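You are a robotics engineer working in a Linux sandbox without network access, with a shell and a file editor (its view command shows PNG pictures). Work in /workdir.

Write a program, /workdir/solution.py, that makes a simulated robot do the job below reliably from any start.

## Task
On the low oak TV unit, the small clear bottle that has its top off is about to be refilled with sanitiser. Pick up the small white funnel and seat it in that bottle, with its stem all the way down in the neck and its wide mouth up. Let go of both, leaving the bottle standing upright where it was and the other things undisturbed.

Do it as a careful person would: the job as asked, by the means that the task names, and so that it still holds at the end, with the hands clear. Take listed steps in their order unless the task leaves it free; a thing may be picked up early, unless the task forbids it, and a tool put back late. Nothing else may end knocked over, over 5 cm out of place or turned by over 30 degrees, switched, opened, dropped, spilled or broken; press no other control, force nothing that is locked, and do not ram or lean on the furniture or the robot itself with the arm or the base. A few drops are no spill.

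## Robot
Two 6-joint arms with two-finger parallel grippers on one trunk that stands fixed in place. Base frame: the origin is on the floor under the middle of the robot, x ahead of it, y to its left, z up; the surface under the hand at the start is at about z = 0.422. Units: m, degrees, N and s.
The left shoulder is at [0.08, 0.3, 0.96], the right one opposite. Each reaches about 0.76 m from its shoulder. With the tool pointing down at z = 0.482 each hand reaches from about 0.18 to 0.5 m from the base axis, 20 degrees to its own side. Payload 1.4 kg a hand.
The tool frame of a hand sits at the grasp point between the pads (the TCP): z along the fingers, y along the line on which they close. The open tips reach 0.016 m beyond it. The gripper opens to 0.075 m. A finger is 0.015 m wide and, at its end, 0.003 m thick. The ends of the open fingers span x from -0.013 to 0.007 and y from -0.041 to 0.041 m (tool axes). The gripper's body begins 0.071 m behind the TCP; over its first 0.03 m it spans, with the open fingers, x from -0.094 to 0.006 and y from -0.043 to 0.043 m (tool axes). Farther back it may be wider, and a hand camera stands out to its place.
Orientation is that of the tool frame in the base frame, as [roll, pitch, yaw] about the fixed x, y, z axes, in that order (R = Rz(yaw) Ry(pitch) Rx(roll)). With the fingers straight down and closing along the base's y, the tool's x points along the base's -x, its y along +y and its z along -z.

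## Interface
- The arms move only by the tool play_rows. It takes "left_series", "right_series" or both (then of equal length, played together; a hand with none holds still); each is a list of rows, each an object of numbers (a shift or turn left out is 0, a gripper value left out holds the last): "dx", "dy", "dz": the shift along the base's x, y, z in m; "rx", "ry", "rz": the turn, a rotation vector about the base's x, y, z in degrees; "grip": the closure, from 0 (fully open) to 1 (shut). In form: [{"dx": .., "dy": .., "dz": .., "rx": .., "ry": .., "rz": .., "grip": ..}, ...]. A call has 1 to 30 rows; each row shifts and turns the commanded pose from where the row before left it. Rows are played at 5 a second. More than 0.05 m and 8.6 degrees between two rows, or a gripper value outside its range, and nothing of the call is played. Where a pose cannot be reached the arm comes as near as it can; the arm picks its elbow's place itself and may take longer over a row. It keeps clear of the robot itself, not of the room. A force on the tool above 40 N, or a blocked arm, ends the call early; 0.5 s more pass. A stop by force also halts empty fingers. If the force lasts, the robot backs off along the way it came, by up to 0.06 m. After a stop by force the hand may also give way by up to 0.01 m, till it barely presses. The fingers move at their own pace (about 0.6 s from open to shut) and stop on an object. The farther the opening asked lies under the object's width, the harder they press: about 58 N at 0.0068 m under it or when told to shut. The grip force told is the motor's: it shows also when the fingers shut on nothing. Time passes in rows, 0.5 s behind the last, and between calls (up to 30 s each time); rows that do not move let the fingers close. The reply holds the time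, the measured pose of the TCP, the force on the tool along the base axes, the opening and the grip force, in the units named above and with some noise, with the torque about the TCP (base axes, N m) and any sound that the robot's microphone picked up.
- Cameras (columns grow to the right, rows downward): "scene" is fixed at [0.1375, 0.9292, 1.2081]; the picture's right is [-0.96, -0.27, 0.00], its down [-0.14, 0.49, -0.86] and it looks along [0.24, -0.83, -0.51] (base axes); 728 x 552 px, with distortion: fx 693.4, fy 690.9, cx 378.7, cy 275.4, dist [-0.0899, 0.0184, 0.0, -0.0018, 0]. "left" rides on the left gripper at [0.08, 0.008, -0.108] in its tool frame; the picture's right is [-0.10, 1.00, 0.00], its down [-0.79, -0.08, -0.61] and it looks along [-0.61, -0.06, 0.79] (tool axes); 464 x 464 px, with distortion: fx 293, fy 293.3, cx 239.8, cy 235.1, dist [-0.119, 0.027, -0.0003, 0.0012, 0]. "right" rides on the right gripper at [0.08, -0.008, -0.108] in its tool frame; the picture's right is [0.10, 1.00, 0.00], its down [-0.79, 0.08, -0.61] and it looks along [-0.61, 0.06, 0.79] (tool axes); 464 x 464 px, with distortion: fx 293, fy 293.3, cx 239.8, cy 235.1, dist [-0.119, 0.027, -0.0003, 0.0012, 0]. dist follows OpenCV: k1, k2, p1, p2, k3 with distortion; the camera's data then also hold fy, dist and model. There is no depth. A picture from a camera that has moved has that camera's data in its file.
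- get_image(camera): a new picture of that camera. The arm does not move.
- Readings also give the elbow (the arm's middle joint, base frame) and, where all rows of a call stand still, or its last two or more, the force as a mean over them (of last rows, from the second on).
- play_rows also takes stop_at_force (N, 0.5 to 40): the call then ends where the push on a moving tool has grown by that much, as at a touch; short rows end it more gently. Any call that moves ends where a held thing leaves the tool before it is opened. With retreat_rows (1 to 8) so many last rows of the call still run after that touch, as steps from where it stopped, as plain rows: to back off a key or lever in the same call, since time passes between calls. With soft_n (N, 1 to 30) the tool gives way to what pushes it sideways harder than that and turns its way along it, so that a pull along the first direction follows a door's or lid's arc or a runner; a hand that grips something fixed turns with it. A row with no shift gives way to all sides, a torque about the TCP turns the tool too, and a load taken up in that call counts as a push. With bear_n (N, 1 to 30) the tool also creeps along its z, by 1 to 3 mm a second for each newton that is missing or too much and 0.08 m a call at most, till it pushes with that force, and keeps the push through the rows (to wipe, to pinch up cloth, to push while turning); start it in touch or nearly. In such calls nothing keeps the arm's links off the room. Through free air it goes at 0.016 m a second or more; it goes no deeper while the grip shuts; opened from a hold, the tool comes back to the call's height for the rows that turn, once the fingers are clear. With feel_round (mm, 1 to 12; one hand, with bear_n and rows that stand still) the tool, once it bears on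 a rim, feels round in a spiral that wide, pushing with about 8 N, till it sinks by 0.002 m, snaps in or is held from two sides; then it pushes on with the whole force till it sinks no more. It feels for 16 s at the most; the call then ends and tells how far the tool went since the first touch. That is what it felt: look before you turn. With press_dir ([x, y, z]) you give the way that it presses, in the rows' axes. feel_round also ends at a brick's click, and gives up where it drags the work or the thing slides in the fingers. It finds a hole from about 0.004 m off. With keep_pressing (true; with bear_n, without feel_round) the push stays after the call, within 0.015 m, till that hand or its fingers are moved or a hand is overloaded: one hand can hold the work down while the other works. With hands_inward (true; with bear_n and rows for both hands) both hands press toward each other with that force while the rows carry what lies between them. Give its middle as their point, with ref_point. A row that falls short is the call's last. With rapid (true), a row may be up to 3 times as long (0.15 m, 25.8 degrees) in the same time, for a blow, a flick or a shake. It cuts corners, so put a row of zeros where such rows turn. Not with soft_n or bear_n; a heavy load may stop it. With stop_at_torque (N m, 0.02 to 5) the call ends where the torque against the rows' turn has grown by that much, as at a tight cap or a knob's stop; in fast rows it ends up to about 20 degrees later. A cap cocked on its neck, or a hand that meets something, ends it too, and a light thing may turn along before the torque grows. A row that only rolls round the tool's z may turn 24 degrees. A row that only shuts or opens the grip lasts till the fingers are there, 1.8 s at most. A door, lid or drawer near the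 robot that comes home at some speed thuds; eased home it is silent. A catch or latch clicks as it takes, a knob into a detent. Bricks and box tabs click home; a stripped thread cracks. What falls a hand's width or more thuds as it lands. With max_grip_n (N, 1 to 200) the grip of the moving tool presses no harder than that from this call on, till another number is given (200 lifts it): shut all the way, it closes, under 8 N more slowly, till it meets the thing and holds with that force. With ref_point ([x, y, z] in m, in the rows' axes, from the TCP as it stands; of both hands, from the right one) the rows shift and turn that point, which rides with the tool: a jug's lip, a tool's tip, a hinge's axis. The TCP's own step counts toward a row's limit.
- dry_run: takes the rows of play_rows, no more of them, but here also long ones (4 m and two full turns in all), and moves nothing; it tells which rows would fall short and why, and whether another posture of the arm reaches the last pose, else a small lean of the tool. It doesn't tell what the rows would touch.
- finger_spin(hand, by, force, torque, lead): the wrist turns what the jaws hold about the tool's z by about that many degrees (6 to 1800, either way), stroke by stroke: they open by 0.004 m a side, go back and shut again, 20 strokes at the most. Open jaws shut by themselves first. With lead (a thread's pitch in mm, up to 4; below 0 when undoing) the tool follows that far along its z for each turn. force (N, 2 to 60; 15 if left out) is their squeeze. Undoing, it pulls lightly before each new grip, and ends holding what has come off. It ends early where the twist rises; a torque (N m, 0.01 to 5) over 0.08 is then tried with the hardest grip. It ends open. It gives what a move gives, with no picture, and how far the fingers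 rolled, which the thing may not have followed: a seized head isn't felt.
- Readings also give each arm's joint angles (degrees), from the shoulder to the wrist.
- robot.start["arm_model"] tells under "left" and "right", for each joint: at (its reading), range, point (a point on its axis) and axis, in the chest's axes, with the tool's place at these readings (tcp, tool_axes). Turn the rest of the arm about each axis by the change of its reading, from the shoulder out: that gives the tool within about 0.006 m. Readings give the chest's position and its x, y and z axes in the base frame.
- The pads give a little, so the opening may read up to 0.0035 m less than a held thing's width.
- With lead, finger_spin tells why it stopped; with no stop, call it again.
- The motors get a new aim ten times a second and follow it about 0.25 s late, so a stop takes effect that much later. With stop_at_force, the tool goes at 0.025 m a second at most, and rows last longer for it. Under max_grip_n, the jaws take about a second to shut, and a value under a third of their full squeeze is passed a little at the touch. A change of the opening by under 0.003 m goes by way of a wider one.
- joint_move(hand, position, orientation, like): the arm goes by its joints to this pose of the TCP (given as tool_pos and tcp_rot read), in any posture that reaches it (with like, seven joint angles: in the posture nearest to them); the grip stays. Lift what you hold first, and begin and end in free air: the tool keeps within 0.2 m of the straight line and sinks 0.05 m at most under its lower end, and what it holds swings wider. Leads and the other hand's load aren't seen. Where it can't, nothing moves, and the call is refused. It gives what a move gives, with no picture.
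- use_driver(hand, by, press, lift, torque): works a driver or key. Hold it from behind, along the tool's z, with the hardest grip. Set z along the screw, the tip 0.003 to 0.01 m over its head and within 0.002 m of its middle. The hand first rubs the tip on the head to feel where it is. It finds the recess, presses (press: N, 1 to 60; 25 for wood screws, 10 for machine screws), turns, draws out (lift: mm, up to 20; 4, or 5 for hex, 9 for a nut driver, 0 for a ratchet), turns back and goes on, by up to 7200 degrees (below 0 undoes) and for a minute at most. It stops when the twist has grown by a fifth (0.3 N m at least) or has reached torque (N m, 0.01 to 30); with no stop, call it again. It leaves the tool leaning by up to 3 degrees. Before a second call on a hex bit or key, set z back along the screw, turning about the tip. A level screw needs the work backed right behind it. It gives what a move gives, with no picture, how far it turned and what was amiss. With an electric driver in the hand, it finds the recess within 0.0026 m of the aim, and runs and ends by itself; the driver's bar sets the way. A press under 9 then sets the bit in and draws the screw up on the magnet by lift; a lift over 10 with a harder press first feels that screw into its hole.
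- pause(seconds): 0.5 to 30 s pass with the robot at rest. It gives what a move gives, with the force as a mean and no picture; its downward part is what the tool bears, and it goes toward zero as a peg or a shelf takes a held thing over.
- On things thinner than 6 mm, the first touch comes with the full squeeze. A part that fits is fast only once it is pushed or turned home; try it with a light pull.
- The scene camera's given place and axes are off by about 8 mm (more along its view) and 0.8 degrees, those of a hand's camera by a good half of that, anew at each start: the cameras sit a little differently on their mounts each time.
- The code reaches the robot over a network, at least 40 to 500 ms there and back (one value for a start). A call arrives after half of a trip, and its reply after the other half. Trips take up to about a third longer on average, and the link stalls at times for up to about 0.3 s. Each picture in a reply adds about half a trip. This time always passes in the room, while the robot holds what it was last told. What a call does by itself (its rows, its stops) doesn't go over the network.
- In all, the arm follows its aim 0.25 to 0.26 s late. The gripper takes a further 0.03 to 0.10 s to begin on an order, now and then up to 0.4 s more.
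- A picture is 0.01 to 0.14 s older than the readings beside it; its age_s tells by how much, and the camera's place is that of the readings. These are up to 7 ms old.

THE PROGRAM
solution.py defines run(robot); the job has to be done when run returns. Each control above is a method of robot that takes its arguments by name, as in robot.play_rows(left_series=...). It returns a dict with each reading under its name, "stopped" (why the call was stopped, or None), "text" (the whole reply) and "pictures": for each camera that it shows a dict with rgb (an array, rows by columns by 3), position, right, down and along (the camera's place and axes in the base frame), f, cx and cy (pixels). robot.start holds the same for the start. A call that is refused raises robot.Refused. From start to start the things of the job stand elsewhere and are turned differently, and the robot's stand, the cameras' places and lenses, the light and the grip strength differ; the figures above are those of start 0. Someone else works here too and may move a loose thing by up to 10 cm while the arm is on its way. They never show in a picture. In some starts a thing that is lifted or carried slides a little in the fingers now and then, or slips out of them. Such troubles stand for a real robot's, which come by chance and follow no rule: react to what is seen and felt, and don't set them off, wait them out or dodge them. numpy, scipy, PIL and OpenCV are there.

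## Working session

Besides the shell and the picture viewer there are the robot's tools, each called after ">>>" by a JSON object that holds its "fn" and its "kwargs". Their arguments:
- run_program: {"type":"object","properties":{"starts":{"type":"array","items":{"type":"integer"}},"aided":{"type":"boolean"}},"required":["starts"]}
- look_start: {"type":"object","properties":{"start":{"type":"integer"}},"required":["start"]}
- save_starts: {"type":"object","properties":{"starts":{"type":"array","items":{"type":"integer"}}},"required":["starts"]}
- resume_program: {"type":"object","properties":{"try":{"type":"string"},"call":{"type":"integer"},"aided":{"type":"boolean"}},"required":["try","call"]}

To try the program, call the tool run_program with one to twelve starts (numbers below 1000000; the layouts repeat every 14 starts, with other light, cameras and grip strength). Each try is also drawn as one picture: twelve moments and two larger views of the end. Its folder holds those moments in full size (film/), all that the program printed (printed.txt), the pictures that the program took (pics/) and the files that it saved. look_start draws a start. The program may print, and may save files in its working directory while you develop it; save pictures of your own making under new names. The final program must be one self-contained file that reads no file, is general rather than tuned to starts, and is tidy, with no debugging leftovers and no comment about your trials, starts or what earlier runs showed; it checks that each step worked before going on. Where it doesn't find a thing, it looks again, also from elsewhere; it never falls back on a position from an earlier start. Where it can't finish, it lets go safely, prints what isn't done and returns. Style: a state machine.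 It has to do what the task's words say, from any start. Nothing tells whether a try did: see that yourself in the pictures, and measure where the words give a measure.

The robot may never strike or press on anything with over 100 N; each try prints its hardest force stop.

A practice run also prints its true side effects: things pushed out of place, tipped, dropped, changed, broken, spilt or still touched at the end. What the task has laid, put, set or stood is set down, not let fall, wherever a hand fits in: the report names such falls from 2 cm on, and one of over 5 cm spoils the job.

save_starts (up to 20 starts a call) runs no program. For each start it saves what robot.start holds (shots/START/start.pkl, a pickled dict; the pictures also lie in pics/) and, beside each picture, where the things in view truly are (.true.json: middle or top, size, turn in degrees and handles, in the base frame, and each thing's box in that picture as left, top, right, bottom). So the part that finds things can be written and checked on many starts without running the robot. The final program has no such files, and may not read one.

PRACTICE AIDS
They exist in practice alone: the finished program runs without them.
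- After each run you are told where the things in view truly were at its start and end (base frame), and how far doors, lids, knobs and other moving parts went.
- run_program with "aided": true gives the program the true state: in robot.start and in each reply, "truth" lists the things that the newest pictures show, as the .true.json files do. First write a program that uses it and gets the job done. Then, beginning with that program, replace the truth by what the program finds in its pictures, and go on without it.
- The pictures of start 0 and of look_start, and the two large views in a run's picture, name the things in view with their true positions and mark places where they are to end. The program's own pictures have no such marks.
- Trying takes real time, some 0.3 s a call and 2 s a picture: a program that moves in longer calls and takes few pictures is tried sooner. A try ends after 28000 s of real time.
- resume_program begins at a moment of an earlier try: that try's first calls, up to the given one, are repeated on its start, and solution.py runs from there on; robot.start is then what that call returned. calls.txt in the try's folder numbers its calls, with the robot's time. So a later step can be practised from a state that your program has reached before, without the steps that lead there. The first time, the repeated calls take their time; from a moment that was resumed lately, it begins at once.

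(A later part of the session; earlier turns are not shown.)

```bash
cd /workdir; cat src/d_arm.py; cat src/a_head.py
```

```text
# ---------------------------------------------------------------- the arms

CLOSING_FORCE, HOLDING_FORCE = 6, 12
ROW_TIME = 0.2
BEND_PER_METRE = 3.5  # radians; keeps a stretched arm from whipping its elbow

# One finger in the tool frame, in mm, with y counted outward from its pad.
FINGER_EDGES = (
    [(-4.2, 0, 15), (-9.7, 0, 9), (-16.9, 0, 0), (-23, 0, -9), (-29.2, 0, -19), (-35.2, 0, -28)],
    [(7, 4.5, 13), (7, 6, 5), (7, 7.5, -5), (7, 10.7, -15), (7, 15, -25), (7, 19.1, -35)],
)
FINGER_HULL = np.array([(7, 0, 16), (-5, 0, 16), (7, 4, 15), (7, 0, -62), (7, 28, -62), (-55, 0, -62)]) / 1000
FINGER_FRAME = np.vstack([FINGER_HULL[:3] * 1000] + [along_lines(chain, 4)[0] for chain in (
    [(7, 0, -62), (7, 0, 16), (-5, 0, 16), (-35, 0, -28), (-60, 0, -50), (-94, 0, -60), (-94, 20, -60),
     (-40, 35, -62), (7, 35, -62), (7, 17, -30), (7, 4, 15)],
    [(-40, 35, -62), (-20, 12, -20)])]) / 1000
# Balls (x, y, z, radius) round the gripper's body, its shaft, and the camera on its stalk.
HAND_BALLS = np.array(
    [(x, y, -86, 17) for x in (-8, -43, -80) for y in (-30, 0, 30)]
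    + [(-43, 0, z, 31) for z in (-120, -150, -180)]
    + [(x, 0, -126, 9) for x in (0, 20, 40, 60)] + [(86, 0, -116, 24)]) / 1000


def both_fingers(points, gap):
    moved = points + np.multiply.outer(gap, [[0, 0.5, 0]])
    return np.stack([moved, moved * [1, -1, 1]], -3)


class Stopped(Exception):
    """A move was refused or ended early by the robot."""


class Arm:
    """One arm: its kinematics, and moves that allow for the friction in its joints.

    Joint angles here are: bearing, upper arm from the vertical, elbow's bend, wrist's bend,
    wrist's side bend and roll. Tool axes are the true ones, which differ from those read by `skew`.
    """

    LAG = np.radians([0.17, 0.8, 0.33, 0.45, 0.3, 0.35])  # a joint stops this far short of its aim
    MOST_LEAD = np.radians([0.5, 2.0, 1.5, 1.5, 1.0, 1.0])  # and is never aimed farther ahead than this
    RESERVE = np.radians([4.5, 1.2, 4.5, 4.5, 4.5, 4.5])  # plans keep this far from each joint's limits
    NIMBLENESS = np.array([0.0, 0.0, 0.15, 1.0, 1.0, 0.0])  # how much each is used for the smallest moves

    def __init__(self, robot, name):
        self.robot, self.name = robot, name
        model = robot.start["arm_model"][name]
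        moving = [0, 1, 3, 4, 5, 6]
        chest = np.array(robot.start["chest position"])
        points, tcp = np.array(model["point"])[moving] + chest, np.array(model["tcp"]) + chest
        tool = Rotation.from_matrix(np.array(model["tool_axes"]).T).as_matrix()
        wrist = points[5] + tool[:, 2] * ((points[4] - points[5]) @ tool[:, 2])
        self.base = at_height(points[0], points[1, 2])
        self.links = length(np.diff([self.base, *points[1:4], wrist], axis=0))
        self.wrist = (wrist - tcp) @ tool
        self.skew = np.eye(3)
        at = self.solve(tcp, tool)[0]
        signs = np.sign(dot(self.chain(at)[3], np.array(model["axis"])[moving]))
        spans = np.radians(np.array(model["range"]) - np.array(model["at"])[:, None])[moving]
        self.limits = np.sort(at[:, None] + signs[:, None] * spans).T
        self.mount = None  # how far the camera sits from its given place, in the tool frame
        self.finger_views = []
        self.table_error = 0.0  # how much too high its readings put the table
        self.read(robot.start)
        self.aim, self.aim_known = self.joints, False
        view = View(robot.start["pictures"][name])
        self.camera_pos, self.camera_axes = (view.pos - self.pos) @ self.read_rot, self.read_rot.T @ view.axes

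    def read(self, reply):
        self.pos = np.array(reply[self.name + "_tool_pos"], float)
        self.read_rot = Rotation.from_euler("xyz", reply[self.name + "_tcp_rot"], degrees=True).as_matrix()
        self.gap = reply[self.name + "_finger_gap"]
        self.motors = list(reply[self.name + "_joint angles"])

    @property
    def rot(self):
        return self.read_rot @ self.skew

    @property
    def joints(self):
        return self.solve(self.pos, self.rot)[0]

    @property
    def spare(self):
        return self.solve(self.pos, self.rot)[1]

    def to_tool(self, pose):
        return Pose((pose.pos - self.pos) @ self.rot, pose.axis @ self.rot)

    def from_tool(self, pose):
        return Pose(self.pos + self.rot @ pose.pos, self.rot @ pose.axis)

    def solve(self, pos, rot):
        """Joint angles for tool poses, and the reach that is left at each."""
        rot = rot @ self.skew.T
        wrist = pos + rot @ self.wrist - self.base
        around = np.arctan2(wrist[..., 1], wrist[..., 0])
        ahead, side = bearing(around), bearing(around + np.pi / 2)
        z = rot[..., 2]
        pitch = np.arctan2(dot(z, ahead), z[..., 2]) % (2 * np.pi)
        side_bend = np.arcsin(np.clip(dot(z, side), -1, 1))
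        level_y = unit(side - z * dot(z, side)[..., None])
        roll = np.arctan2(dot(np.cross(level_y, rot[..., 1]), z), dot(level_y, rot[..., 1]))
        offset, upper, fore, last = self.links
        out = dot(wrist, ahead) - offset - last * np.sin(pitch)
        rise = wrist[..., 2] - last * np.cos(pitch)
        span = np.hypot(out, rise)
        elbow = np.arccos(np.clip((span ** 2 - upper ** 2 - fore ** 2) / (2 * upper * fore), -1, 1))
        shoulder = np.arctan2(out, rise) - np.arctan2(fore * np.sin(elbow), upper + fore * np.cos(elbow))
        joints = np.stack([around, shoulder, elbow, pitch - shoulder - elbow, side_bend, roll], -1)
        return joints, upper + fore - span

    def chain(self, joints):
        """Tool position and axes as they would be read, then the joints' places and axes."""
        around, shoulder, elbow, bend, side_bend, roll = np.moveaxis(joints, -1, 0)[..., None]
        ahead, side = bearing(around[..., 0]), bearing(around[..., 0] + np.pi / 2)
        places = [self.base + 0 * ahead]
        for link, pitch in zip(self.links, (np.pi / 2, shoulder, shoulder + elbow, shoulder + elbow + bend)):
            way = ahead * np.sin(pitch) + UP * np.cos(pitch)
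            places.append(places[-1] + link * way)
        z = way * np.cos(side_bend) + side * np.sin(side_bend)
        level_y = side * np.cos(side_bend) - way * np.sin(side_bend)
        y = level_y * np.cos(roll) + np.cross(z, level_y) * np.sin(roll)
        rot = np.stack([np.cross(y, z), y, z], -1)
        axes = [UP + 0 * ahead, side, side, side, np.cross(way, side), z]
        return places[-1] - rot @ self.wrist, rot, np.stack(places + places[-1:], -2), np.stack(axes, -2)

    def can_take(self, joints, spare, with_reserve=False):
        least, margins = (0.004, self.RESERVE) if with_reserve else (-0.002, self.RESERVE / 4)
        toward_chest = joints[..., 1] / 2 - joints[..., 0] * np.sign(self.base[1])
        in_range = np.all((joints > self.limits[0] + margins) & (joints < self.limits[1] - margins), -1)
        return (spare > least) & in_range & (toward_chest < np.radians(104) - margins[0])

    def levers(self, joints, point):
        """How a point in the tool frame moves for each radian of each joint, and how the tool turns."""
        pos, rot, places, axes = self.chain(joints)
        return np.cross(axes, pos + rot @ self.skew @ point - places), axes

    def balls(self, joints, gap, held=None):
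        """Centres and radii of balls that cover the fingers, the hand, a held funnel and the forearm."""
        pos, rot, places, axes = self.chain(joints)
        fingers = both_fingers(FINGER_FRAME, gap + np.zeros(len(pos))).reshape(len(pos), -1, 3)
        solid = np.vstack([HAND_BALLS] + ([np.r_[held.pos - 0.018 * held.axis, 0.03]] if held else []))
        hand = [pos[:, None] + part @ np.swapaxes(rot @ self.skew, 1, 2) for part in (fingers, solid[:, :3])]
        elbow, bend, wrist = (places[:, k] for k in (2, 3, 4))
        motor = wrist - 0.058 * axes[:, 4]
        links = [motor, (motor + bend) / 2] + [bend + (elbow - bend) * share for share in (0, 0.2, 0.4, 0.6)]
        radii = np.r_[np.zeros(fingers.shape[1]), solid[:, 3], np.full(len(links), 0.045)]
        return np.concatenate(hand + [np.stack(links, 1)], 1), radii

    def line(self, pos, rot, start=None):
        """Joint angles along a straight move, and whether the arm can make it."""
        start_pos, start_rot = start or (self.pos, self.rot)
        shares = np.linspace(0, 1, 9)[:, None]
        rots = turn(shares * Rotation.from_matrix(rot @ start_rot.T).as_rotvec()) @ start_rot
        joints, spare = self.solve(start_pos + shares * (pos - start_pos), rots)
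        return joints, self.can_take(joints, spare)[1:].all()

    def play(self, rows, **options):
        for first in range(0, len(rows), 30):
            try:
                reply = self.robot.play_rows(**{self.name + "_series": rows[first:first + 30]}, **options)
            except self.robot.Refused as refusal:
                self.aim, self.aim_known = self.joints, False
                raise Stopped(str(refusal)) from refusal
            self.read(reply)
            if reply["stopped"] or "out of reach" in reply["text"]:
                self.aim, self.aim_known = self.joints, False
                raise Stopped(reply["stopped"] or "out of reach")

    def settle_aim(self):
        """Command the pose that the hand has, in free air; only then is it known exactly what the motors aim at."""
        joints, angles = self.joints, Rotation.from_matrix(self.read_rot).as_euler("xyz", degrees=True)
        try:
            self.read(self.robot.joint_move(hand=self.name, position=self.pos.tolist(),
                                            orientation=angles.tolist(), like=self.motors))
        except self.robot.Refused:
            return
        self.aim, self.aim_known = joints, True

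    def follow(self, path, speed, creeping=False):
        """Move along a path of joint angles, aiming each joint ahead by what it will lag.

        When creeping, each joint is instead aimed on from its last aim, so that one that has stuck comes loose.
        """
        path = np.vstack([self.joints, path])
        pos, rot = self.chain(path)[:2]
        turned = Rotation.from_matrix(rot[1:] @ np.swapaxes(rot[:-1], -1, -2)).magnitude()
        bent = np.abs(np.diff(path[:, 1:4], axis=0)).max(axis=1)
        spans = [length(np.diff(pos, axis=0)) / speed, turned / np.radians(25), bent / (BEND_PER_METRE * speed)]
        times = np.r_[0, np.cumsum(np.max(spans, axis=0))]
        moments = np.linspace(0, times[-1], 2 + int(times[-1] / ROW_TIME))
        steps = np.column_stack([np.interp(moments, times, angles) for angles in path.T])
        aims, lead = [self.aim], self.aim - self.joints
        kept = np.clip(lead, -self.MOST_LEAD, self.MOST_LEAD)
        least, most = (np.minimum(kept, 0), np.maximum(kept, 0)) if creeping else (-self.LAG, self.LAG)
        for before, after in zip(steps, steps[1:]):
            lead = np.clip(lead + 6 * (after - before), least, most)
            aims.append(np.clip(after + lead, self.limits[0] + 0.003, self.limits[1] - 0.003))
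        pos, rot = self.chain(np.array(aims))[:2]
        turns = Rotation.from_matrix(rot[1:] @ np.swapaxes(rot[:-1], -1, -2)).as_rotvec(degrees=True)
        rows = [dict(zip(("dx", "dy", "dz", "rx", "ry", "rz"), row))
                for row in np.hstack([np.diff(pos, axis=0), turns]).tolist()]
        self.aim = aims[-1]
        self.play(rows + [{"dx": 0.0}] * 2)
        trace("follow", move=self.chain(path[-1])[0] - self.chain(path[0])[0], miss=self.pos - self.chain(path[-1])[0], jm=np.degrees(self.joints - path[-1]) / 1000, lag=np.degrees(self.aim - self.joints) / 1000)

    def move(self, pos, rot, speed=0.04):
        path, possible = self.line(pos, rot)
        if possible:
            self.follow(path, speed)
        return possible

    def shift(self, by, point=np.zeros(3), speed=0.04):
        """Move a point of the tool frame straight. Near full stretch the tool tilts a little to spare the elbow."""
        path = [self.joints]
        for _ in range(12):
            levers, axes = self.levers(path[-1], point)
            shares = np.linalg.solve(np.eye(6) + 10 * axes @ axes.T, levers)
            path.append(path[-1] + shares @ np.linalg.solve(levers.T @ shares, by / 12))
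        possible = self.can_take(path[-1], 0)
        if possible:
            self.follow(path, speed)
        return possible

    def creep(self, point, by, ways, drop=0.0):
        """Move such a point slightly along two ways, and lower it along its arc round the shoulder."""
        levers = self.levers(self.joints, point)[0]
        shares = self.NIMBLENESS[:, None] * (levers @ ways)
        change = shares @ np.linalg.solve(ways.T @ levers.T @ shares + 4e-4 * np.eye(2), by @ ways)
        change[1] = -drop / levers[1, 2]
        self.follow(self.joints + change, 0.03, creeping=True)

    def trim(self, point, target, ways, tolerance):
        """Creep till such a point is at the target, along two ways."""
        for _ in range(6):
            miss = target - self.pos - self.rot @ point
            if length(miss @ ways) < tolerance:
                break
            self.creep(point, 0.8 * miss, ways)

    def bears_down(self):
        """Whether the shoulder is aimed farther down than its friction explains."""
        return (self.aim - self.joints)[1] > 1.2 * self.LAG[1]

    def set_fingers(self, gap):
        self.play([{"grip": 1 - gap / OPEN_GAP}] + [{"dx": 0.0}] * 3, max_grip_n=CLOSING_FORCE)

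    def shut(self):
        self.set_fingers(0.0)
        self.play([{"dx": 0.0}] * 3)
        self.play([{"grip": 1.0}] + [{"dx": 0.0}] * 3, max_grip_n=HOLDING_FORCE)

    def holds_something(self):
        self.play([{"grip": 1.0}] + [{"dx": 0.0}] * 5)
        return self.gap > 0.0006

    def look(self):
        """A picture from this hand, with the camera put where it truly is and the hand blanked."""
        view = View(self.robot.get_image(camera=self.name)["pictures"][self.name])
        self.read_rot = view.axes @ self.camera_axes.T
        self.pos = view.pos - self.read_rot @ self.camera_pos
        view.pos, view.axes = self.camera_pos, self.camera_axes
        if self.gap > 0.06 and len(self.finger_views) < 4:
            self.finger_views.append(finger_scores(view, self.gap))
            scores = np.sum(self.finger_views, axis=0)
            self.mount = MOUNT_SHIFTS[scores > scores.max() - 0.01 * len(self.finger_views)].mean(axis=0)
        view.pos = view.pos + self.mount
        for finger in both_fingers(FINGER_HULL, self.gap):
            view.blank(finger)
        view.blank(lattice([0.007, -0.06], [-0.075, 0.075], [-0.062, -0.1]))
        view.pos, view.axes = self.pos + self.rot @ view.pos, self.rot @ view.axes
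        return view

    def level(self, view, seen, true=UP):
        """Correct the tool's axes and the view by a seen direction whose true one is known."""
        fix = turn(turn_onto(seen, true)) if degrees_between(seen, true) < 10 else np.eye(3)
        self.skew = self.read_rot.T @ fix @ self.rot
        view.pos, view.axes = self.pos + fix @ (view.pos - self.pos), fix @ view.axes
        return lambda pose: Pose(self.pos + fix @ (pose.pos - self.pos), fix @ pose.axis)


MOUNT_SHIFTS = lattice(np.arange(-10, 10.1, 1), np.arange(-8, 8.1, 0.5), np.arange(-13, 13.1, 1)) / 1000


def finger_scores(view, gap):
    """How well the fingers' edges fit a picture, given in the tool frame, for each shift of the camera."""
    brightness = view.rgb.mean(axis=2)
    scores = 0
    for edge, outward in zip(FINGER_EDGES, (-1, 1)):
        for points, side in zip(both_fingers(along_lines(edge, 2)[0] / 1000, gap), (1, -1)):
            pixels = view.project(points - MOUNT_SHIFTS[:, None])
            across = unit(view.project(points + [0, 0.001 * side * outward, 0]) - view.project(points))
            inner, outer = sample(view.rgb, pixels - across), sample(view.rgb, pixels + across)
            dark = (sample(brightness, pixels - 4 * across) < 90) & (sample(view.wood, pixels - 4 * across) < 0.5)
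            contrast = length(outer - inner)
            scores += (dark * contrast / (contrast + 25)).mean(axis=1) / 4
    return scores - 0.01 * dot(MOUNT_SHIFTS, MOUNT_SHIFTS) / 0.006 ** 2
"""Seat the small white funnel in the open clear bottle on the TV unit.

The table is surveyed from both hands and the fixed camera. A planner picks a hand and a grip (across
the rim, on the wall or on the stem), with stops on the table where no grip serves both ends; a funnel
at the edge of reach is first slid nearer. Funnel, bottle and fingers are located by fitting their
outlines to the pictures, and the last centimetres of each move are steered by the hand's own camera.
`Job` is the state machine. Lengths are in metres.
"""
from collections import namedtuple

import cv2
import numpy as np
from scipy.spatial.transform import Rotation

UP = np.array([0.0, 0.0, 1.0])
LEVEL = np.array([1.0, 1.0, 0.0])
TABLE_Z = 0.422
TABLE_DEPTH = 0.37  # from its front edge to the wall
TABLE_AREA = ((0.20, -0.42), (0.80, 0.40))  # the part of the room that is searched
FUNNEL_HEIGHT, FUNNEL_RADIUS = 0.0475, 0.024
BOTTLE_HEIGHT = 0.091
SEAT = 0.0255  # height of a seated funnel's rim over the neck
OPEN_GAP = 0.075

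Pose = namedtuple("Pose", "pos axis")  # middle of a round thing's mouth, and the way it faces


# ---------------------------------------------------------------- geometry

def unit(v):
    return v / np.maximum(np.linalg.norm(v, axis=-1, keepdims=True), 1e-12)


def length(v):
    return np.linalg.norm(v, axis=-1)


def dot(a, b):
    return np.sum(a * b, axis=-1)


def turn(vector):
    return Rotation.from_rotvec(vector).as_matrix()


def turn_onto(a, b):
    """The smallest rotation vector that takes direction a to direction b."""
    cross = np.cross(a, b)
    return unit(cross) * np.arctan2(length(cross), a @ b)


def degrees_between(a, b):
    return np.degrees(length(turn_onto(a, b)))


def bearing(angle):
    return np.stack([np.cos(angle), np.sin(angle), np.zeros_like(angle)], -1)


def frame_along(axis):
    """Axes whose z is the given one and whose y is level."""
    y = np.cross(UP, axis)
    y = unit(y) if length(y) > 1e-6 else np.array([0.0, 1.0, 0.0])
    return np.column_stack([np.cross(y, axis), y, axis])


def at_height(pos, z):
    return pos * LEVEL + UP * z


def lattice(*axes):
    return np.stack(np.meshgrid(*axes, indexing="ij"), -1).reshape(-1, len(axes))


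def along_lines(corners, count):
    """Evenly spread points on a chain of lines, and the chain's direction at each."""
    corners = np.asarray(corners, float)
    sides = np.diff(corners, axis=0)
    shares = (np.arange(count) + 0.5) / count
    points = corners[:-1, None] + sides[:, None] * shares[:, None]
    return points.reshape(-1, corners.shape[1]), np.repeat(unit(sides), count, axis=0)
```

```bash
cd /workdir; grep -n "set_down" runs/043_start86/trace.txt; sed -n '/set_down/,$p' runs/043_start86/trace.txt | head -40 | cut -c1-220; sed -n 135,175p runs/043_start86/calls.txt | cut -c1-160; ls runs/043_start86/pics | tail -60 | grep png
```

```text
108:== set_down call 104 t=376 left [451.1 63.9 562.3] gap 46.0 held [-4.3 -0.3 9.8]<yaw -19 tilt 156>
== set_down call 104 t=376 left [451.1 63.9 562.3] gap 46.0 held [-4.3 -0.3 9.8]<yaw -19 tilt 156>
  follow move [0.5 -20.3 -63.1] miss [-2.1 1.8 -0.3] jm [0.1 -0.1 0.3 0.3 -0.0 0.2] lag [-0.3 0.9 -0.7 0.1 0.3 -0.6]
  #106 track F 0.90 [451.2 45.9 488.0][0.2 -1.4] d[0.2 0.0 -0.4]  TF[451, 48, 471] t5 TB[621, -85] t0
  follow move [2.0 -2.1 -21.4] miss [-1.9 2.5 -0.6] jm [0.1 -0.2 0.4 0.6 0.3 -0.3] lag [0.1 1.0 -0.7 -0.2 -0.6 -0.0]
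  #108 track F 0.88 [451.4 46.5 465.2][0.2 -2.5] d[0.2 0.1 -0.8]  TF[450, 47, 449] t5 TB[621, -85] t0
  follow move [1.9 -2.5 -7.6] miss [-1.7 -2.0 4.1] jm [0.1 -0.5 0.6 0.1 -1.2 0.1] lag [0.1 1.3 -0.9 -0.6 0.9 0.2]
  follow move [-0.4 15.5 15.7] miss [-1.7 2.6 -0.6] jm [0.2 -0.2 0.6 0.1 0.2 -0.1] lag [-0.0 -0.6 -0.2 0.3 -0.5 0.4]
  follow move [-1.7 14.2 58.4] miss [-2.8 2.1 -1.1] jm [0.2 -0.0 0.4 0.2 0.1 -0.0] lag [0.0 -0.8 -0.1 0.2 -0.4 0.4]
== survey call 113 t=391 left [442.6 77.4 545.2] gap 74.9 held None
  follow move [-132.6 252.6 254.8] miss [-1.2 0.5 1.5] jm [0.0 -0.5 0.3 0.2 0.1 0.1] lag [0.1 -0.3 0.1 0.3 0.2 0.3]
  follow move [-1.2 0.8 -0.2] miss [-1.8 -0.7 -0.8] jm [-0.0 0.4 -0.1 0.4 -0.1 0.2] lag [0.2 0.4 -0.2 0.1 0.1 0.2]
  follow move [110.9 -230.5 -21.4] miss [-3.0 1.9 -1.5] jm [0.1 0.1 0.2 0.4 -0.0 0.0] lag [-0.2 0.7 -0.6 0.1 -0.3 -0.4]
  follow move [-107.7 228.1 21.3] miss [1.5 0.2 -0.4] jm [0.1 -0.2 0.3 -0.7 -0.0 -0.0] lag [0.1 -0.6 0.0 0.3 0.3 0.4]
  follow move [81.6 200.3 -19.2] miss [-0.7 -0.4 -0.3] jm [-0.1 0.1 0.0 0.1 0.3 -0.3] lag [0.3 0.7 -0.4 0.4 0.0 0.7]
  follow move [-79.2 -199.5 20.5] miss [1.2 0.5 2.2] jm [0.2 -0.5 -0.1 0.2 -0.2 0.4] lag [-0.4 -0.3 0.5 -0.7 -0.1 -0.8]
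  room F None B [616.5 -81.0 513.0][0.0 0.0] ['[620.9 60.8 546.0]', '[556.7 3.4 546.0]', '[403.9 -147.4 622.0]', '[403.9 -147.4 672.0]', '[658.9 89.7 546.0]'] (-46, np.float64(0.572))  TF[382, 116, 13] t67 TB[621, -85] t
== choose call 124 t=414 left [311.5 330.2 799.6] gap 74.9 held None
  plan None
== survey call 124 t=414 left [311.5 330.2 799.6] gap 74.9 held None
  follow move [-1.5 -0.2 0.4] miss [-2.9 1.0 -1.7] jm [0.1 0.3 0.2 0.1 0.1 0.4] lag [-0.3 0.4 -0.5 0.3 0.2 -0.0]
  follow move [-1.2 -0.5 -2.2] miss [-0.8 0.7 -0.2] jm [0.0 0.1 0.0 0.1 0.2 0.1] lag [-0.2 0.7 0.3 -0.6 0.1 -0.4]
  follow move [112.6 -231.2 -18.7] miss [-4.1 1.7 -0.4] jm [-0.1 -0.5 1.1 -0.2 0.3 -0.4] lag [-0.0 1.3 -1.4 0.6 -0.6 0.1]
  follow move [-106.1 228.2 20.3] miss [0.8 1.6 3.1] jm [0.3 -0.5 -0.3 0.6 0.1 0.2] lag [-0.1 -0.3 0.6 -1.0 0.2 0.2]
  follow move [80.8 199.1 -19.6] miss [-1.1 0.7 -0.3] jm [0.2 0.1 -0.1 0.1 -0.1 0.1] lag [-0.1 0.7 -0.3 0.3 0.4 0.3]
  follow move [-78.9 -200.8 20.0] miss [0.3 0.9 -0.6] jm [0.3 -0.3 0.5 -0.7 -0.1 0.1] lag [-0.5 -0.5 -0.2 0.3 -0.2 -0.5]
  follow move [19.2 -311.6 -23.1] miss [-2.1 1.6 0.8] jm [-0.1 -0.2 0.2 0.5 0.3 -0.3] lag [-0.1 1.0 -0.5 -0.0 -0.6 -0.1]
  follow move [-18.1 308.3 19.3] miss [1.6 0.6 2.1] jm [0.0 -0.4 -0.1 0.0 0.2 -0.1] lag [0.1 -0.4 0.4 -0.5 0.1 0.5]
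  follow move [179.7 279.1 -19.4] miss [-3.3 -0.9 0.3] jm [0.0 -0.3 0.6 0.3 0.2 0.2] lag [0.1 1.1 -0.9 0.1 0.1 0.1]
  follow move [-176.7 -279.3 19.9] miss [0.4 -0.1 1.9] jm [0.1 -0.7 0.2 -0.1 -0.2 0.3] lag [-0.2 -0.1 0.1 -0.4 -0.1 -0.6]
  room F [750.0 85.6 444.2]<yaw 142 tilt 67> B [623.7 -82.2 513.0][0.0 0.0] ['[633.1 61.4 546.0]', '[566.2 3.1 546.0]', '[400.7 -149.6 622.0]', '[400.7 -149.6 672.0]', '[658.9 89.7 546.0]'] (-46, np.float64(0.582))  TF[3
== choose call 141 t=480 left [311.6 330.6 802.1] gap 74.9 held None
  plan None
== survey call 141 t=480 left [311.6 330.6 802.1] gap 74.9 held None
  follow move [-1.6 -0.6 -2.1] miss [-1.4 -0.2 -0.0] jm [-0.1 -0.2 0.4 -0.1 0.1 0.1] lag [0.1 1.0 -0.1 -0.3 -0.4 0.3]
  follow move [-0.4 0.1 -1.9] miss [-2.0 -0.3 -0.7] jm [-0.1 0.1 0.2 0.0 0.2 0.0] lag [-0.0 0.7 -0.6 0.1 0.1 -0.4]
  follow move [110.8 -229.9 -20.1] miss [-3.4 1.9 -1.4] jm [-0.0 -0.3 1.0 -0.3 0.1 -0.2] lag [-0.2 1.1 -1.3 0.7 -0.4 -0.1]
  follow move [-106.8 227.9 21.3] miss [1.0 1.1 2.1] jm [0.2 -0.5 -0.0 0.1 0.1 -0.2] lag [-0.0 -0.3 0.4 -0.5 0.2 0.5]
  follow move [82.1 200.2 -19.2] miss [-1.9 0.1 -2.1] jm [0.0 0.3 0.1 -0.0 0.3 0.0] lag [0.1 0.5 -0.4 0.5 0.0 0.3]
  follow move [-78.1 -200.1 22.1] miss [0.7 0.6 1.0] jm [0.2 -0.6 0.3 -0.4 -0.1 0.4] lag [-0.3 -0.2 0.0 -0.1 -0.2 -0.7]
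  follow move [19.0 -311.1 -22.1] miss [-0.8 1.3 0.2] jm [-0.0 0.2 -0.3 0.7 0.3 -0.1] lag [-0.2 0.6 -0.0 -0.2 -0.6 -0.2]
135 379.2 s play_rows
136 379.4 s get_image
137 381.6 s play_rows
138 381.7 s get_image
139 383.5 s play_rows
140 385.1 s play_rows
141 387.0 s play_rows
142 389.8 s play_rows
143 391.4 s play_rows
144 398.1 s play_rows
145 398.2 s get_image
146 399.8 s play_rows
147 400.0 s get_image
148 403.7 s play_rows
149 403.9 s get_image
150 407.5 s play_rows
151 410.6 s play_rows
152 410.7 s get_image
153 414.2 s play_rows
154 414.3 s get_image
155 445.6 s play_rows
156 445.7 s get_image
157 447.3 s play_rows
158 447.4 s get_image
159 451.2 s play_rows
160 451.4 s get_image
161 455.1 s play_rows
162 458.1 s play_rows
163 458.2 s get_image
164 461.7 s play_rows
165 465.8 s play_rows
166 465.9 s get_image
167 470.1 s play_rows
168 474.5 s play_rows
169 474.6 s get_image
170 479.5 s play_rows
171 479.6 s get_image
172 510.9 s play_rows
173 511.1 s get_image
174 512.6 s play_rows
175 512.8 s get_image
179_right.png
181_scene.png
184_left.png
186_right.png
188_left.png
191_right.png
194_left.png
198_right.png
200_scene.png
203_left.png
205_right.png
207_left.png
210_right.png
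213_left.png
217_right.png
219_scene.png
222_left.png
224_right.png
226_left.png
229_right.png
232_left.png
235_right.png
238_scene.png
240_left.png
243_right.png
245_left.png
248_right.png
251_left.png
254_right.png
256_scene.png
```

```bash
cd /workdir; ls data | head -5; ls runs | wc -l; for f in runs/*/trace.txt; do if grep -q "== set_down" $f; then echo "## $f"; awk '/^== set_down/{on=1; last=""} on&&/TF\[/{ if ($0 ~ /room F/) {match($0,/TF\[[^]]*\] t[0-9]*/); print "   ", last, " -> ", substr($0,RSTART,RLENGTH); on=0} else {match($0,/TF\[[^]]*\] t[0-9]*/); last=substr($0,RSTART,RLENGTH)} }' $f; fi; done
```

```text
006_start0
006_start1
006_start4
006_start5
006_start6
165
## runs/008_start2/trace.txt
    TF[445, 34, 446] t6  ->  TF[446, 36, 445] t0
## runs/008_start6/trace.txt
    TF[479, 60, 447] t2  ->  TF[479, 61, 445] t0
## runs/009_start11/trace.txt
    TF[429, 24, 446] t1  ->  TF[429, 24, 445] t0
    TF[429, 22, 446] t3  ->  TF[430, 22, 445] t0
## runs/009_start6/trace.txt
## runs/010_start16/trace.txt
    TF[459, 44, 446] t4  ->  TF[458, 42, 445] t0
## runs/011_start16/trace.txt
    TF[453, 46, 446] t4  ->  TF[452, 47, 445] t0
## runs/011_start27/trace.txt
    TF[408, -63, 440] t63  ->  TF[414, -63, 435] t67
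## runs/011_start30/trace.txt
    TF[454, 62, 446] t1  ->  TF[454, 62, 445] t0
## runs/011_start39/trace.txt
    TF[405, -8, 437] t68  ->  TF[474, -26, 435] t67
## runs/014_start16/trace.txt
    TF[449, 48, 452] t0  ->  TF[450, 48, 445] t0
## runs/015_start16/trace.txt
    TF[452, 53, 450] t1  ->  TF[452, 53, 445] t0
## runs/015_start17/trace.txt
    TF[348, -57, 439] t67  ->  TF[348, -58, 435] t67
## runs/020_start16/trace.txt
    TF[453, 53, 452] t107  ->  TF[459, 55, 435] t67
## runs/020_start22/trace.txt
    TF[409, 2, 451] t4  ->  TF[412, 0, 445] t0
## runs/022_start24/trace.txt
    TF[465, -12, 443] t66  ->  TF[467, -11, 435] t67
## runs/023_start32/trace.txt
    TF[461, 38, 435] t66  ->  TF[467, 34, 435] t67
    TF[574, 116, 440] t66  ->  TF[580, 116, 435] t67
## runs/023_start35/trace.txt
    TF[407, -48, 442] t67  ->  TF[407, -52, 435] t67
## runs/024_start25/trace.txt
    TF[424, 30, 441] t68  ->  TF[421, 29, 435] t67
    TF[427, -28, 445] t74  ->  TF[428, -30, 435] t67
    TF[519, 125, 445] t65  ->  TF[520, 124, 435] t67
    TF[504, 55, 441] t64  ->  TF[504, 51, 435] t67
    TF[527, 123, 444] t65  ->  TF[531, 119, 435] t67
## runs/024_start27/trace.txt
    TF[438, -86, 447] t65  ->  TF[437, -86, 435] t67
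    TF[467, -59, 442] t67  ->  TF[467, -61, 435] t67
    TF[466, 0, 436] t65  ->  TF[472, 7, 435] t67
    TF[542, 71, 436] t68  ->  TF[551, 65, 435] t67
    TF[529, 54, 448] t76  ->  TF[530, 58, 435] t67
    TF[493, 32, 439] t62  ->  TF[495, 30, 435] t67
    TF[392, -86, 449] t69  ->  TF[391, -87, 435] t67
## runs/025_start44/trace.txt
    TF[452, 43, 451] t0  ->  TF[454, 43, 445] t0
## runs/026_start58/trace.txt
    TF[456, 48, 440] t71  ->  TF[454, 50, 435] t67
## runs/026_start65/trace.txt
    TF[388, -18, 455] t4  ->  TF[389, -16, 445] t0
## runs/027_start72/trace.txt
    TF[448, 38, 449] t2  ->  TF[455, 32, 445] t0
## runs/027_start75/trace.txt
    TF[393, -6, 461] t4  ->  TF[388, -10, 435] t67
    TF[405, 1, 453] t3  ->  TF[407, -6, 445] t0
## runs/031_start101/trace.txt
    TF[350, -59, 439] t67  ->  TF[354, -58, 435] t67
## runs/033_start107/trace.txt
    TF[592, 179, 442] t67  ->  TF[591, 179, 435] t67
## runs/034_start108/trace.txt
      ->  TF[633, 97, 435] t67
      ->  TF[634, 97, 435] t67
## runs/036_start81/trace.txt
    TF[480, -30, 439] t67  ->  TF[481, -30, 435] t67
## runs/036_start83/trace.txt
    TF[478, 12, 459] t4  ->  TF[476, 12, 445] t0
      ->  TF[480, -12, 435] t67
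## runs/036_start85/trace.txt
    TF[475, 76, 440] t67  ->  TF[474, 76, 435] t67
## runs/037_start1402/trace.txt
    TF[454, 58, 452] t1  ->  TF[455, 57, 445] t0
## runs/037_start1411/trace.txt
    TF[432, 40, 464] t105  ->  TF[424, 38, 435] t67
    TF[480, 68, 442] t68  ->  TF[479, 69, 435] t67
## runs/037_start1416/trace.txt
    TF[448, 54, 451] t1  ->  TF[454, 53, 445] t0
## runs/039_start114/trace.txt
    TF[451, 50, 449] t1  ->  TF[463, 43, 445] t0
## runs/040_start114/trace.txt
    TF[442, 36, 450] t4  ->  TF[447, 31, 445] t0
## runs/041_start86/trace.txt
    TF[448, 47, 448] t3  ->  TF[452, 43, 445] t0
## runs/042_start114/trace.txt
    TF[445, 41, 450] t3  ->  TF[447, 38, 445] t0
## runs/043_start86/trace.txt
    TF[450, 47, 449] t5  ->  TF[382, 116, 13] t67
```

```bash
cd /workdir; cat src/e_room.py; sed -n 1,60p src/c_scan.py; ls runs/043_start86/film
```

```text
# ---------------------------------------------------------------- the room

Sighting = namedtuple("Sighting", "kind score pose first_pos pink")
Post = namedtuple("Post", "top radius")  # an upright cylinder that is to be kept clear of

STANCES = [STANDING, UPSIDE_DOWN] + [lying(angle) for angle in np.arange(24) * np.pi / 12]
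PINK = 0.033  # a bottle whose top is pinker than this has its cap on


def sightings(view):
    found = {"funnel": scan(view, FUNNEL, STANCES), "bottle": scan(view, BOTTLE, [BOTTLE_STANDING]),
             "pump": scan_pump(view)}
    return [Sighting(kind, score, pose, pose.pos, cap_pinkness(view, pose))
            for kind in found for score, pose in found[kind][:5]]


def turned_with(view, pos, turns):
    """Where a place that the view shows lies at its height, if the camera is truly turned so."""
    rays = (pos - view.pos) @ np.swapaxes(turns, -1, -2)
    return view.pos + rays * (pos - view.pos)[..., 2:] / rays[..., 2:]


def alike(a, b):
    return a.kind == b.kind and a.pose.axis @ b.pose.axis > 0.85


def register(views):
    """Turn each view till what it shows falls on what the others show, since no camera is quite true."""
    vectors = lattice(*[np.radians(np.arange(-7, 7.1, 0.7))] * 3)
    turns = turn(vectors)
    seen = [sightings(view) for view in views]
    fixes = [np.eye(3)] * len(views)
    for spread in (0.04, 0.025, 0.016, 0.016):
        for i, view in enumerate(views):
            scores = -60 * dot(vectors, vectors) * length(view.pos - np.r_[np.mean(TABLE_AREA, axis=0), TABLE_Z]) ** 2
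            for s in seen[i]:
                places = turned_with(view, s.first_pos, turns)
                for others in seen[:i] + seen[i + 1:]:
                    votes = [(o.score - 0.5) * np.exp(-(length(places - o.pose.pos) / spread) ** 2)
                             for o in others if alike(s, o)]
                    scores += (s.score - 0.5) * np.max(votes + [0 * scores], axis=0)
            fixes[i] = turns[scores.argmax()]
            seen[i] = [s._replace(pose=Pose(turned_with(view, s.first_pos, fixes[i]), s.pose.axis)) for s in seen[i]]
    for view, fix in zip(views, fixes):
        view.axes = fix @ view.axes
    return sum(seen, [])


class Room:
    """What stands on the table, put together from several pictures and the obstacles seen before."""

    def __init__(self, views, known_posts=()):
        groups = self._group(register(views))
        drift = np.median([s.pose.pos - s.first_pos for group in groups for s in group] or [0 * UP], axis=0)
        for view in views:
            view.pos = view.pos - drift
        self.wall = find_wall(views)
        self.funnel, self.bottle, self.posts = None, None, []
        taken = []

        def is_new(pos):
            return all(length((pos - other) * LEVEL) > 0.028 for other in taken)

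        for group in groups:
            kind, axis = group[0].kind, unit(np.sum([s.pose.axis for s in group], axis=0))
            pos = np.mean([s.pose.pos for s in group], axis=0) - drift
            if not is_new(pos):
                continue
            taken.append(pos)
            if kind == "pump":
                self.posts += [Post(at_height(pos, TABLE_Z + 0.2), 0.045), Post(at_height(pos, TABLE_Z + 0.25), 0.035)]
            elif kind == "funnel":
                self.funnel = self.funnel or Pose(at_height(pos, group[0].pose.pos[2]), axis)
            elif not self.bottle and np.median([s.pink for s in group if s.pink is not None] or [1]) < PINK:
                self.bottle = Pose(pos, UP)
            else:
                self.posts.append(Post(pos + UP * 0.033, 0.018))
        self.posts += [post for post in known_posts if is_new(post.top)]

    @staticmethod
    def _group(seen):
        """Sightings of one thing from different sides, the surest things first."""
        groups = []
        for s in sorted(seen, key=lambda s: -s.score):
            for group in groups:
                if alike(s, group[0]) and length(s.pose.pos - group[0].pose.pos) < 0.022:
                    group.append(s)
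                    break
            else:
                groups.append([s])
        sure = [group for group in groups if len(group) > 1 and group[0].score > 0.62]
        return sorted(sure, key=lambda group: -sum(s.score - 0.5 for s in group))

    def shift(self, by):
        by = by * LEVEL
        self.posts = [Post(top + by, radius) for top, radius in self.posts]
        self.bottle = self.bottle and Pose(self.bottle.pos + by, self.bottle.axis)
        self.wall = self.wall and (self.wall[0], self.wall[1] + self.wall[0] @ by)

    def clearance(self, centres, radii, spare_bottle=True):
        """The least gap between each set of balls and the wall, the trunk and the things."""
        x, z = centres[..., 0], centres[..., 2]
        gaps = [np.maximum(x - 0.14, np.abs(z - 0.86) - 0.07), length(centres * LEVEL) - 0.11]
        if self.wall:
            gaps.append(self.wall[1] - centres @ self.wall[0])
        for top, radius in self.posts + ([Post(self.bottle.pos, 0.016)] if spare_bottle and self.bottle else []):
            beside, above = length((centres - top) * LEVEL) - radius, z - top[2]
            gaps.append(np.hypot(np.maximum(beside, 0), np.maximum(above, 0)))
        return (np.min(gaps, axis=0) - radii).min(axis=-1)


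# ---------------------------------------------------------------- finding things

LYING = np.arctan2(FUNNEL_RADIUS - FUNNEL.profile[0, 0], FUNNEL_HEIGHT)  # slope of a lying funnel's axis
STANDING = Pose(UP * (TABLE_Z + FUNNEL_HEIGHT), UP)
UPSIDE_DOWN = Pose(UP * TABLE_Z, -UP)
BOTTLE_STANDING = Pose(UP * (TABLE_Z + BOTTLE_HEIGHT), UP)


def lying(angle):
    return Pose(UP * (TABLE_Z + FUNNEL_RADIUS * np.cos(LYING)),
                bearing(angle) * np.cos(LYING) + UP * np.sin(LYING))


def scan(view, shape, stances, area=TABLE_AREA, least=0.55, on_wood=True):
    """The places on the table where the shape may be in one of the stances, best first."""
    step = max(0.002, 1.6 * view.pixel_size(np.r_[np.mean(area, axis=0), TABLE_Z]))
    places = lattice(*(np.arange(lo, hi, step) for lo, hi in zip(*area)), [0.0])
    ring = bearing(np.arange(8) * np.pi / 4) * 0.04
    found = []
    for stance in stances:
        middles = places + stance.pos - stance.axis * shape.height / 4
        likely = view.shows(middles) & (view.at(view.wood, middles) < 0.5)
        if on_wood:
            around = at_height(middles[likely], TABLE_Z + 0.01)[:, None] + ring
            likely[likely] = view.at(view.wood, around).mean(axis=1) > 0.3
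        kept = places[likely]
        _, tiles = np.unique(np.floor(kept[:, :2] / (12 * step)) @ [1000, 1], return_inverse=True)
        for tile in range(tiles.max(initial=-1) + 1):
            group = kept[tiles == tile]
            middle = group.mean(axis=0)
            scores = match(view, shape, Pose(stance.pos + middle, stance.axis), group - middle, on_wood)
            if scores.max() > least:
                found.append((scores.max(), Pose(stance.pos + group[scores.argmax()], stance.axis)))
    best = []
    for score, pose in sorted(found, key=lambda f: -f[0]):
        if all(length((pose.pos - other.pos) * LEVEL) > 0.028 for _, other in best):
            best.append((score, pose))
    return best


def cap_pinkness(view, bottle):
    """How pink it is where a cap on this bottle would be; None if that place is hidden."""
    cap = bottle.pos + lattice([-0.004, 0, 0.004], [-0.004, 0, 0.004], [-0.008, -0.003, 0.002])
    if view.shows(cap).mean() < 0.6:
        return None
    return float(np.median(view.at(view.pink, cap[view.shows(cap)])))


def scan_pump(view):
    """The likeliest place of the tall pump bottle: a clear body on the oak under a black top."""
    places = lattice(*(np.arange(lo, hi, 0.004) for lo, hi in zip(*TABLE_AREA)), [TABLE_Z])
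    brightness = view.rgb.max(axis=2) / view.wood_red
    black = ((brightness < 0.6) & (view.wood < 0.5)).astype(np.float32)
    clear = ((view.pale > 0.12 * view.wood_red) & (view.wood < 0.5)).astype(np.float32)
    places = places[view.shows(places + UP * 0.2) & (view.at(black, places + UP * 0.2) > 0.5)]

    def share(image, radius, heights):
        offsets = (bearing(np.arange(8) * np.pi / 4) * radius + UP * np.array(heights)[:, None, None]).reshape(-1, 3)
00_82s.png
01_97s.png
02_143s.png
03_184s.png
04_238s.png
05_280s.png
06_345s.png
07_408s.png
08_470s.png
09_545s.png
10_610s.png
11_707s.png
```

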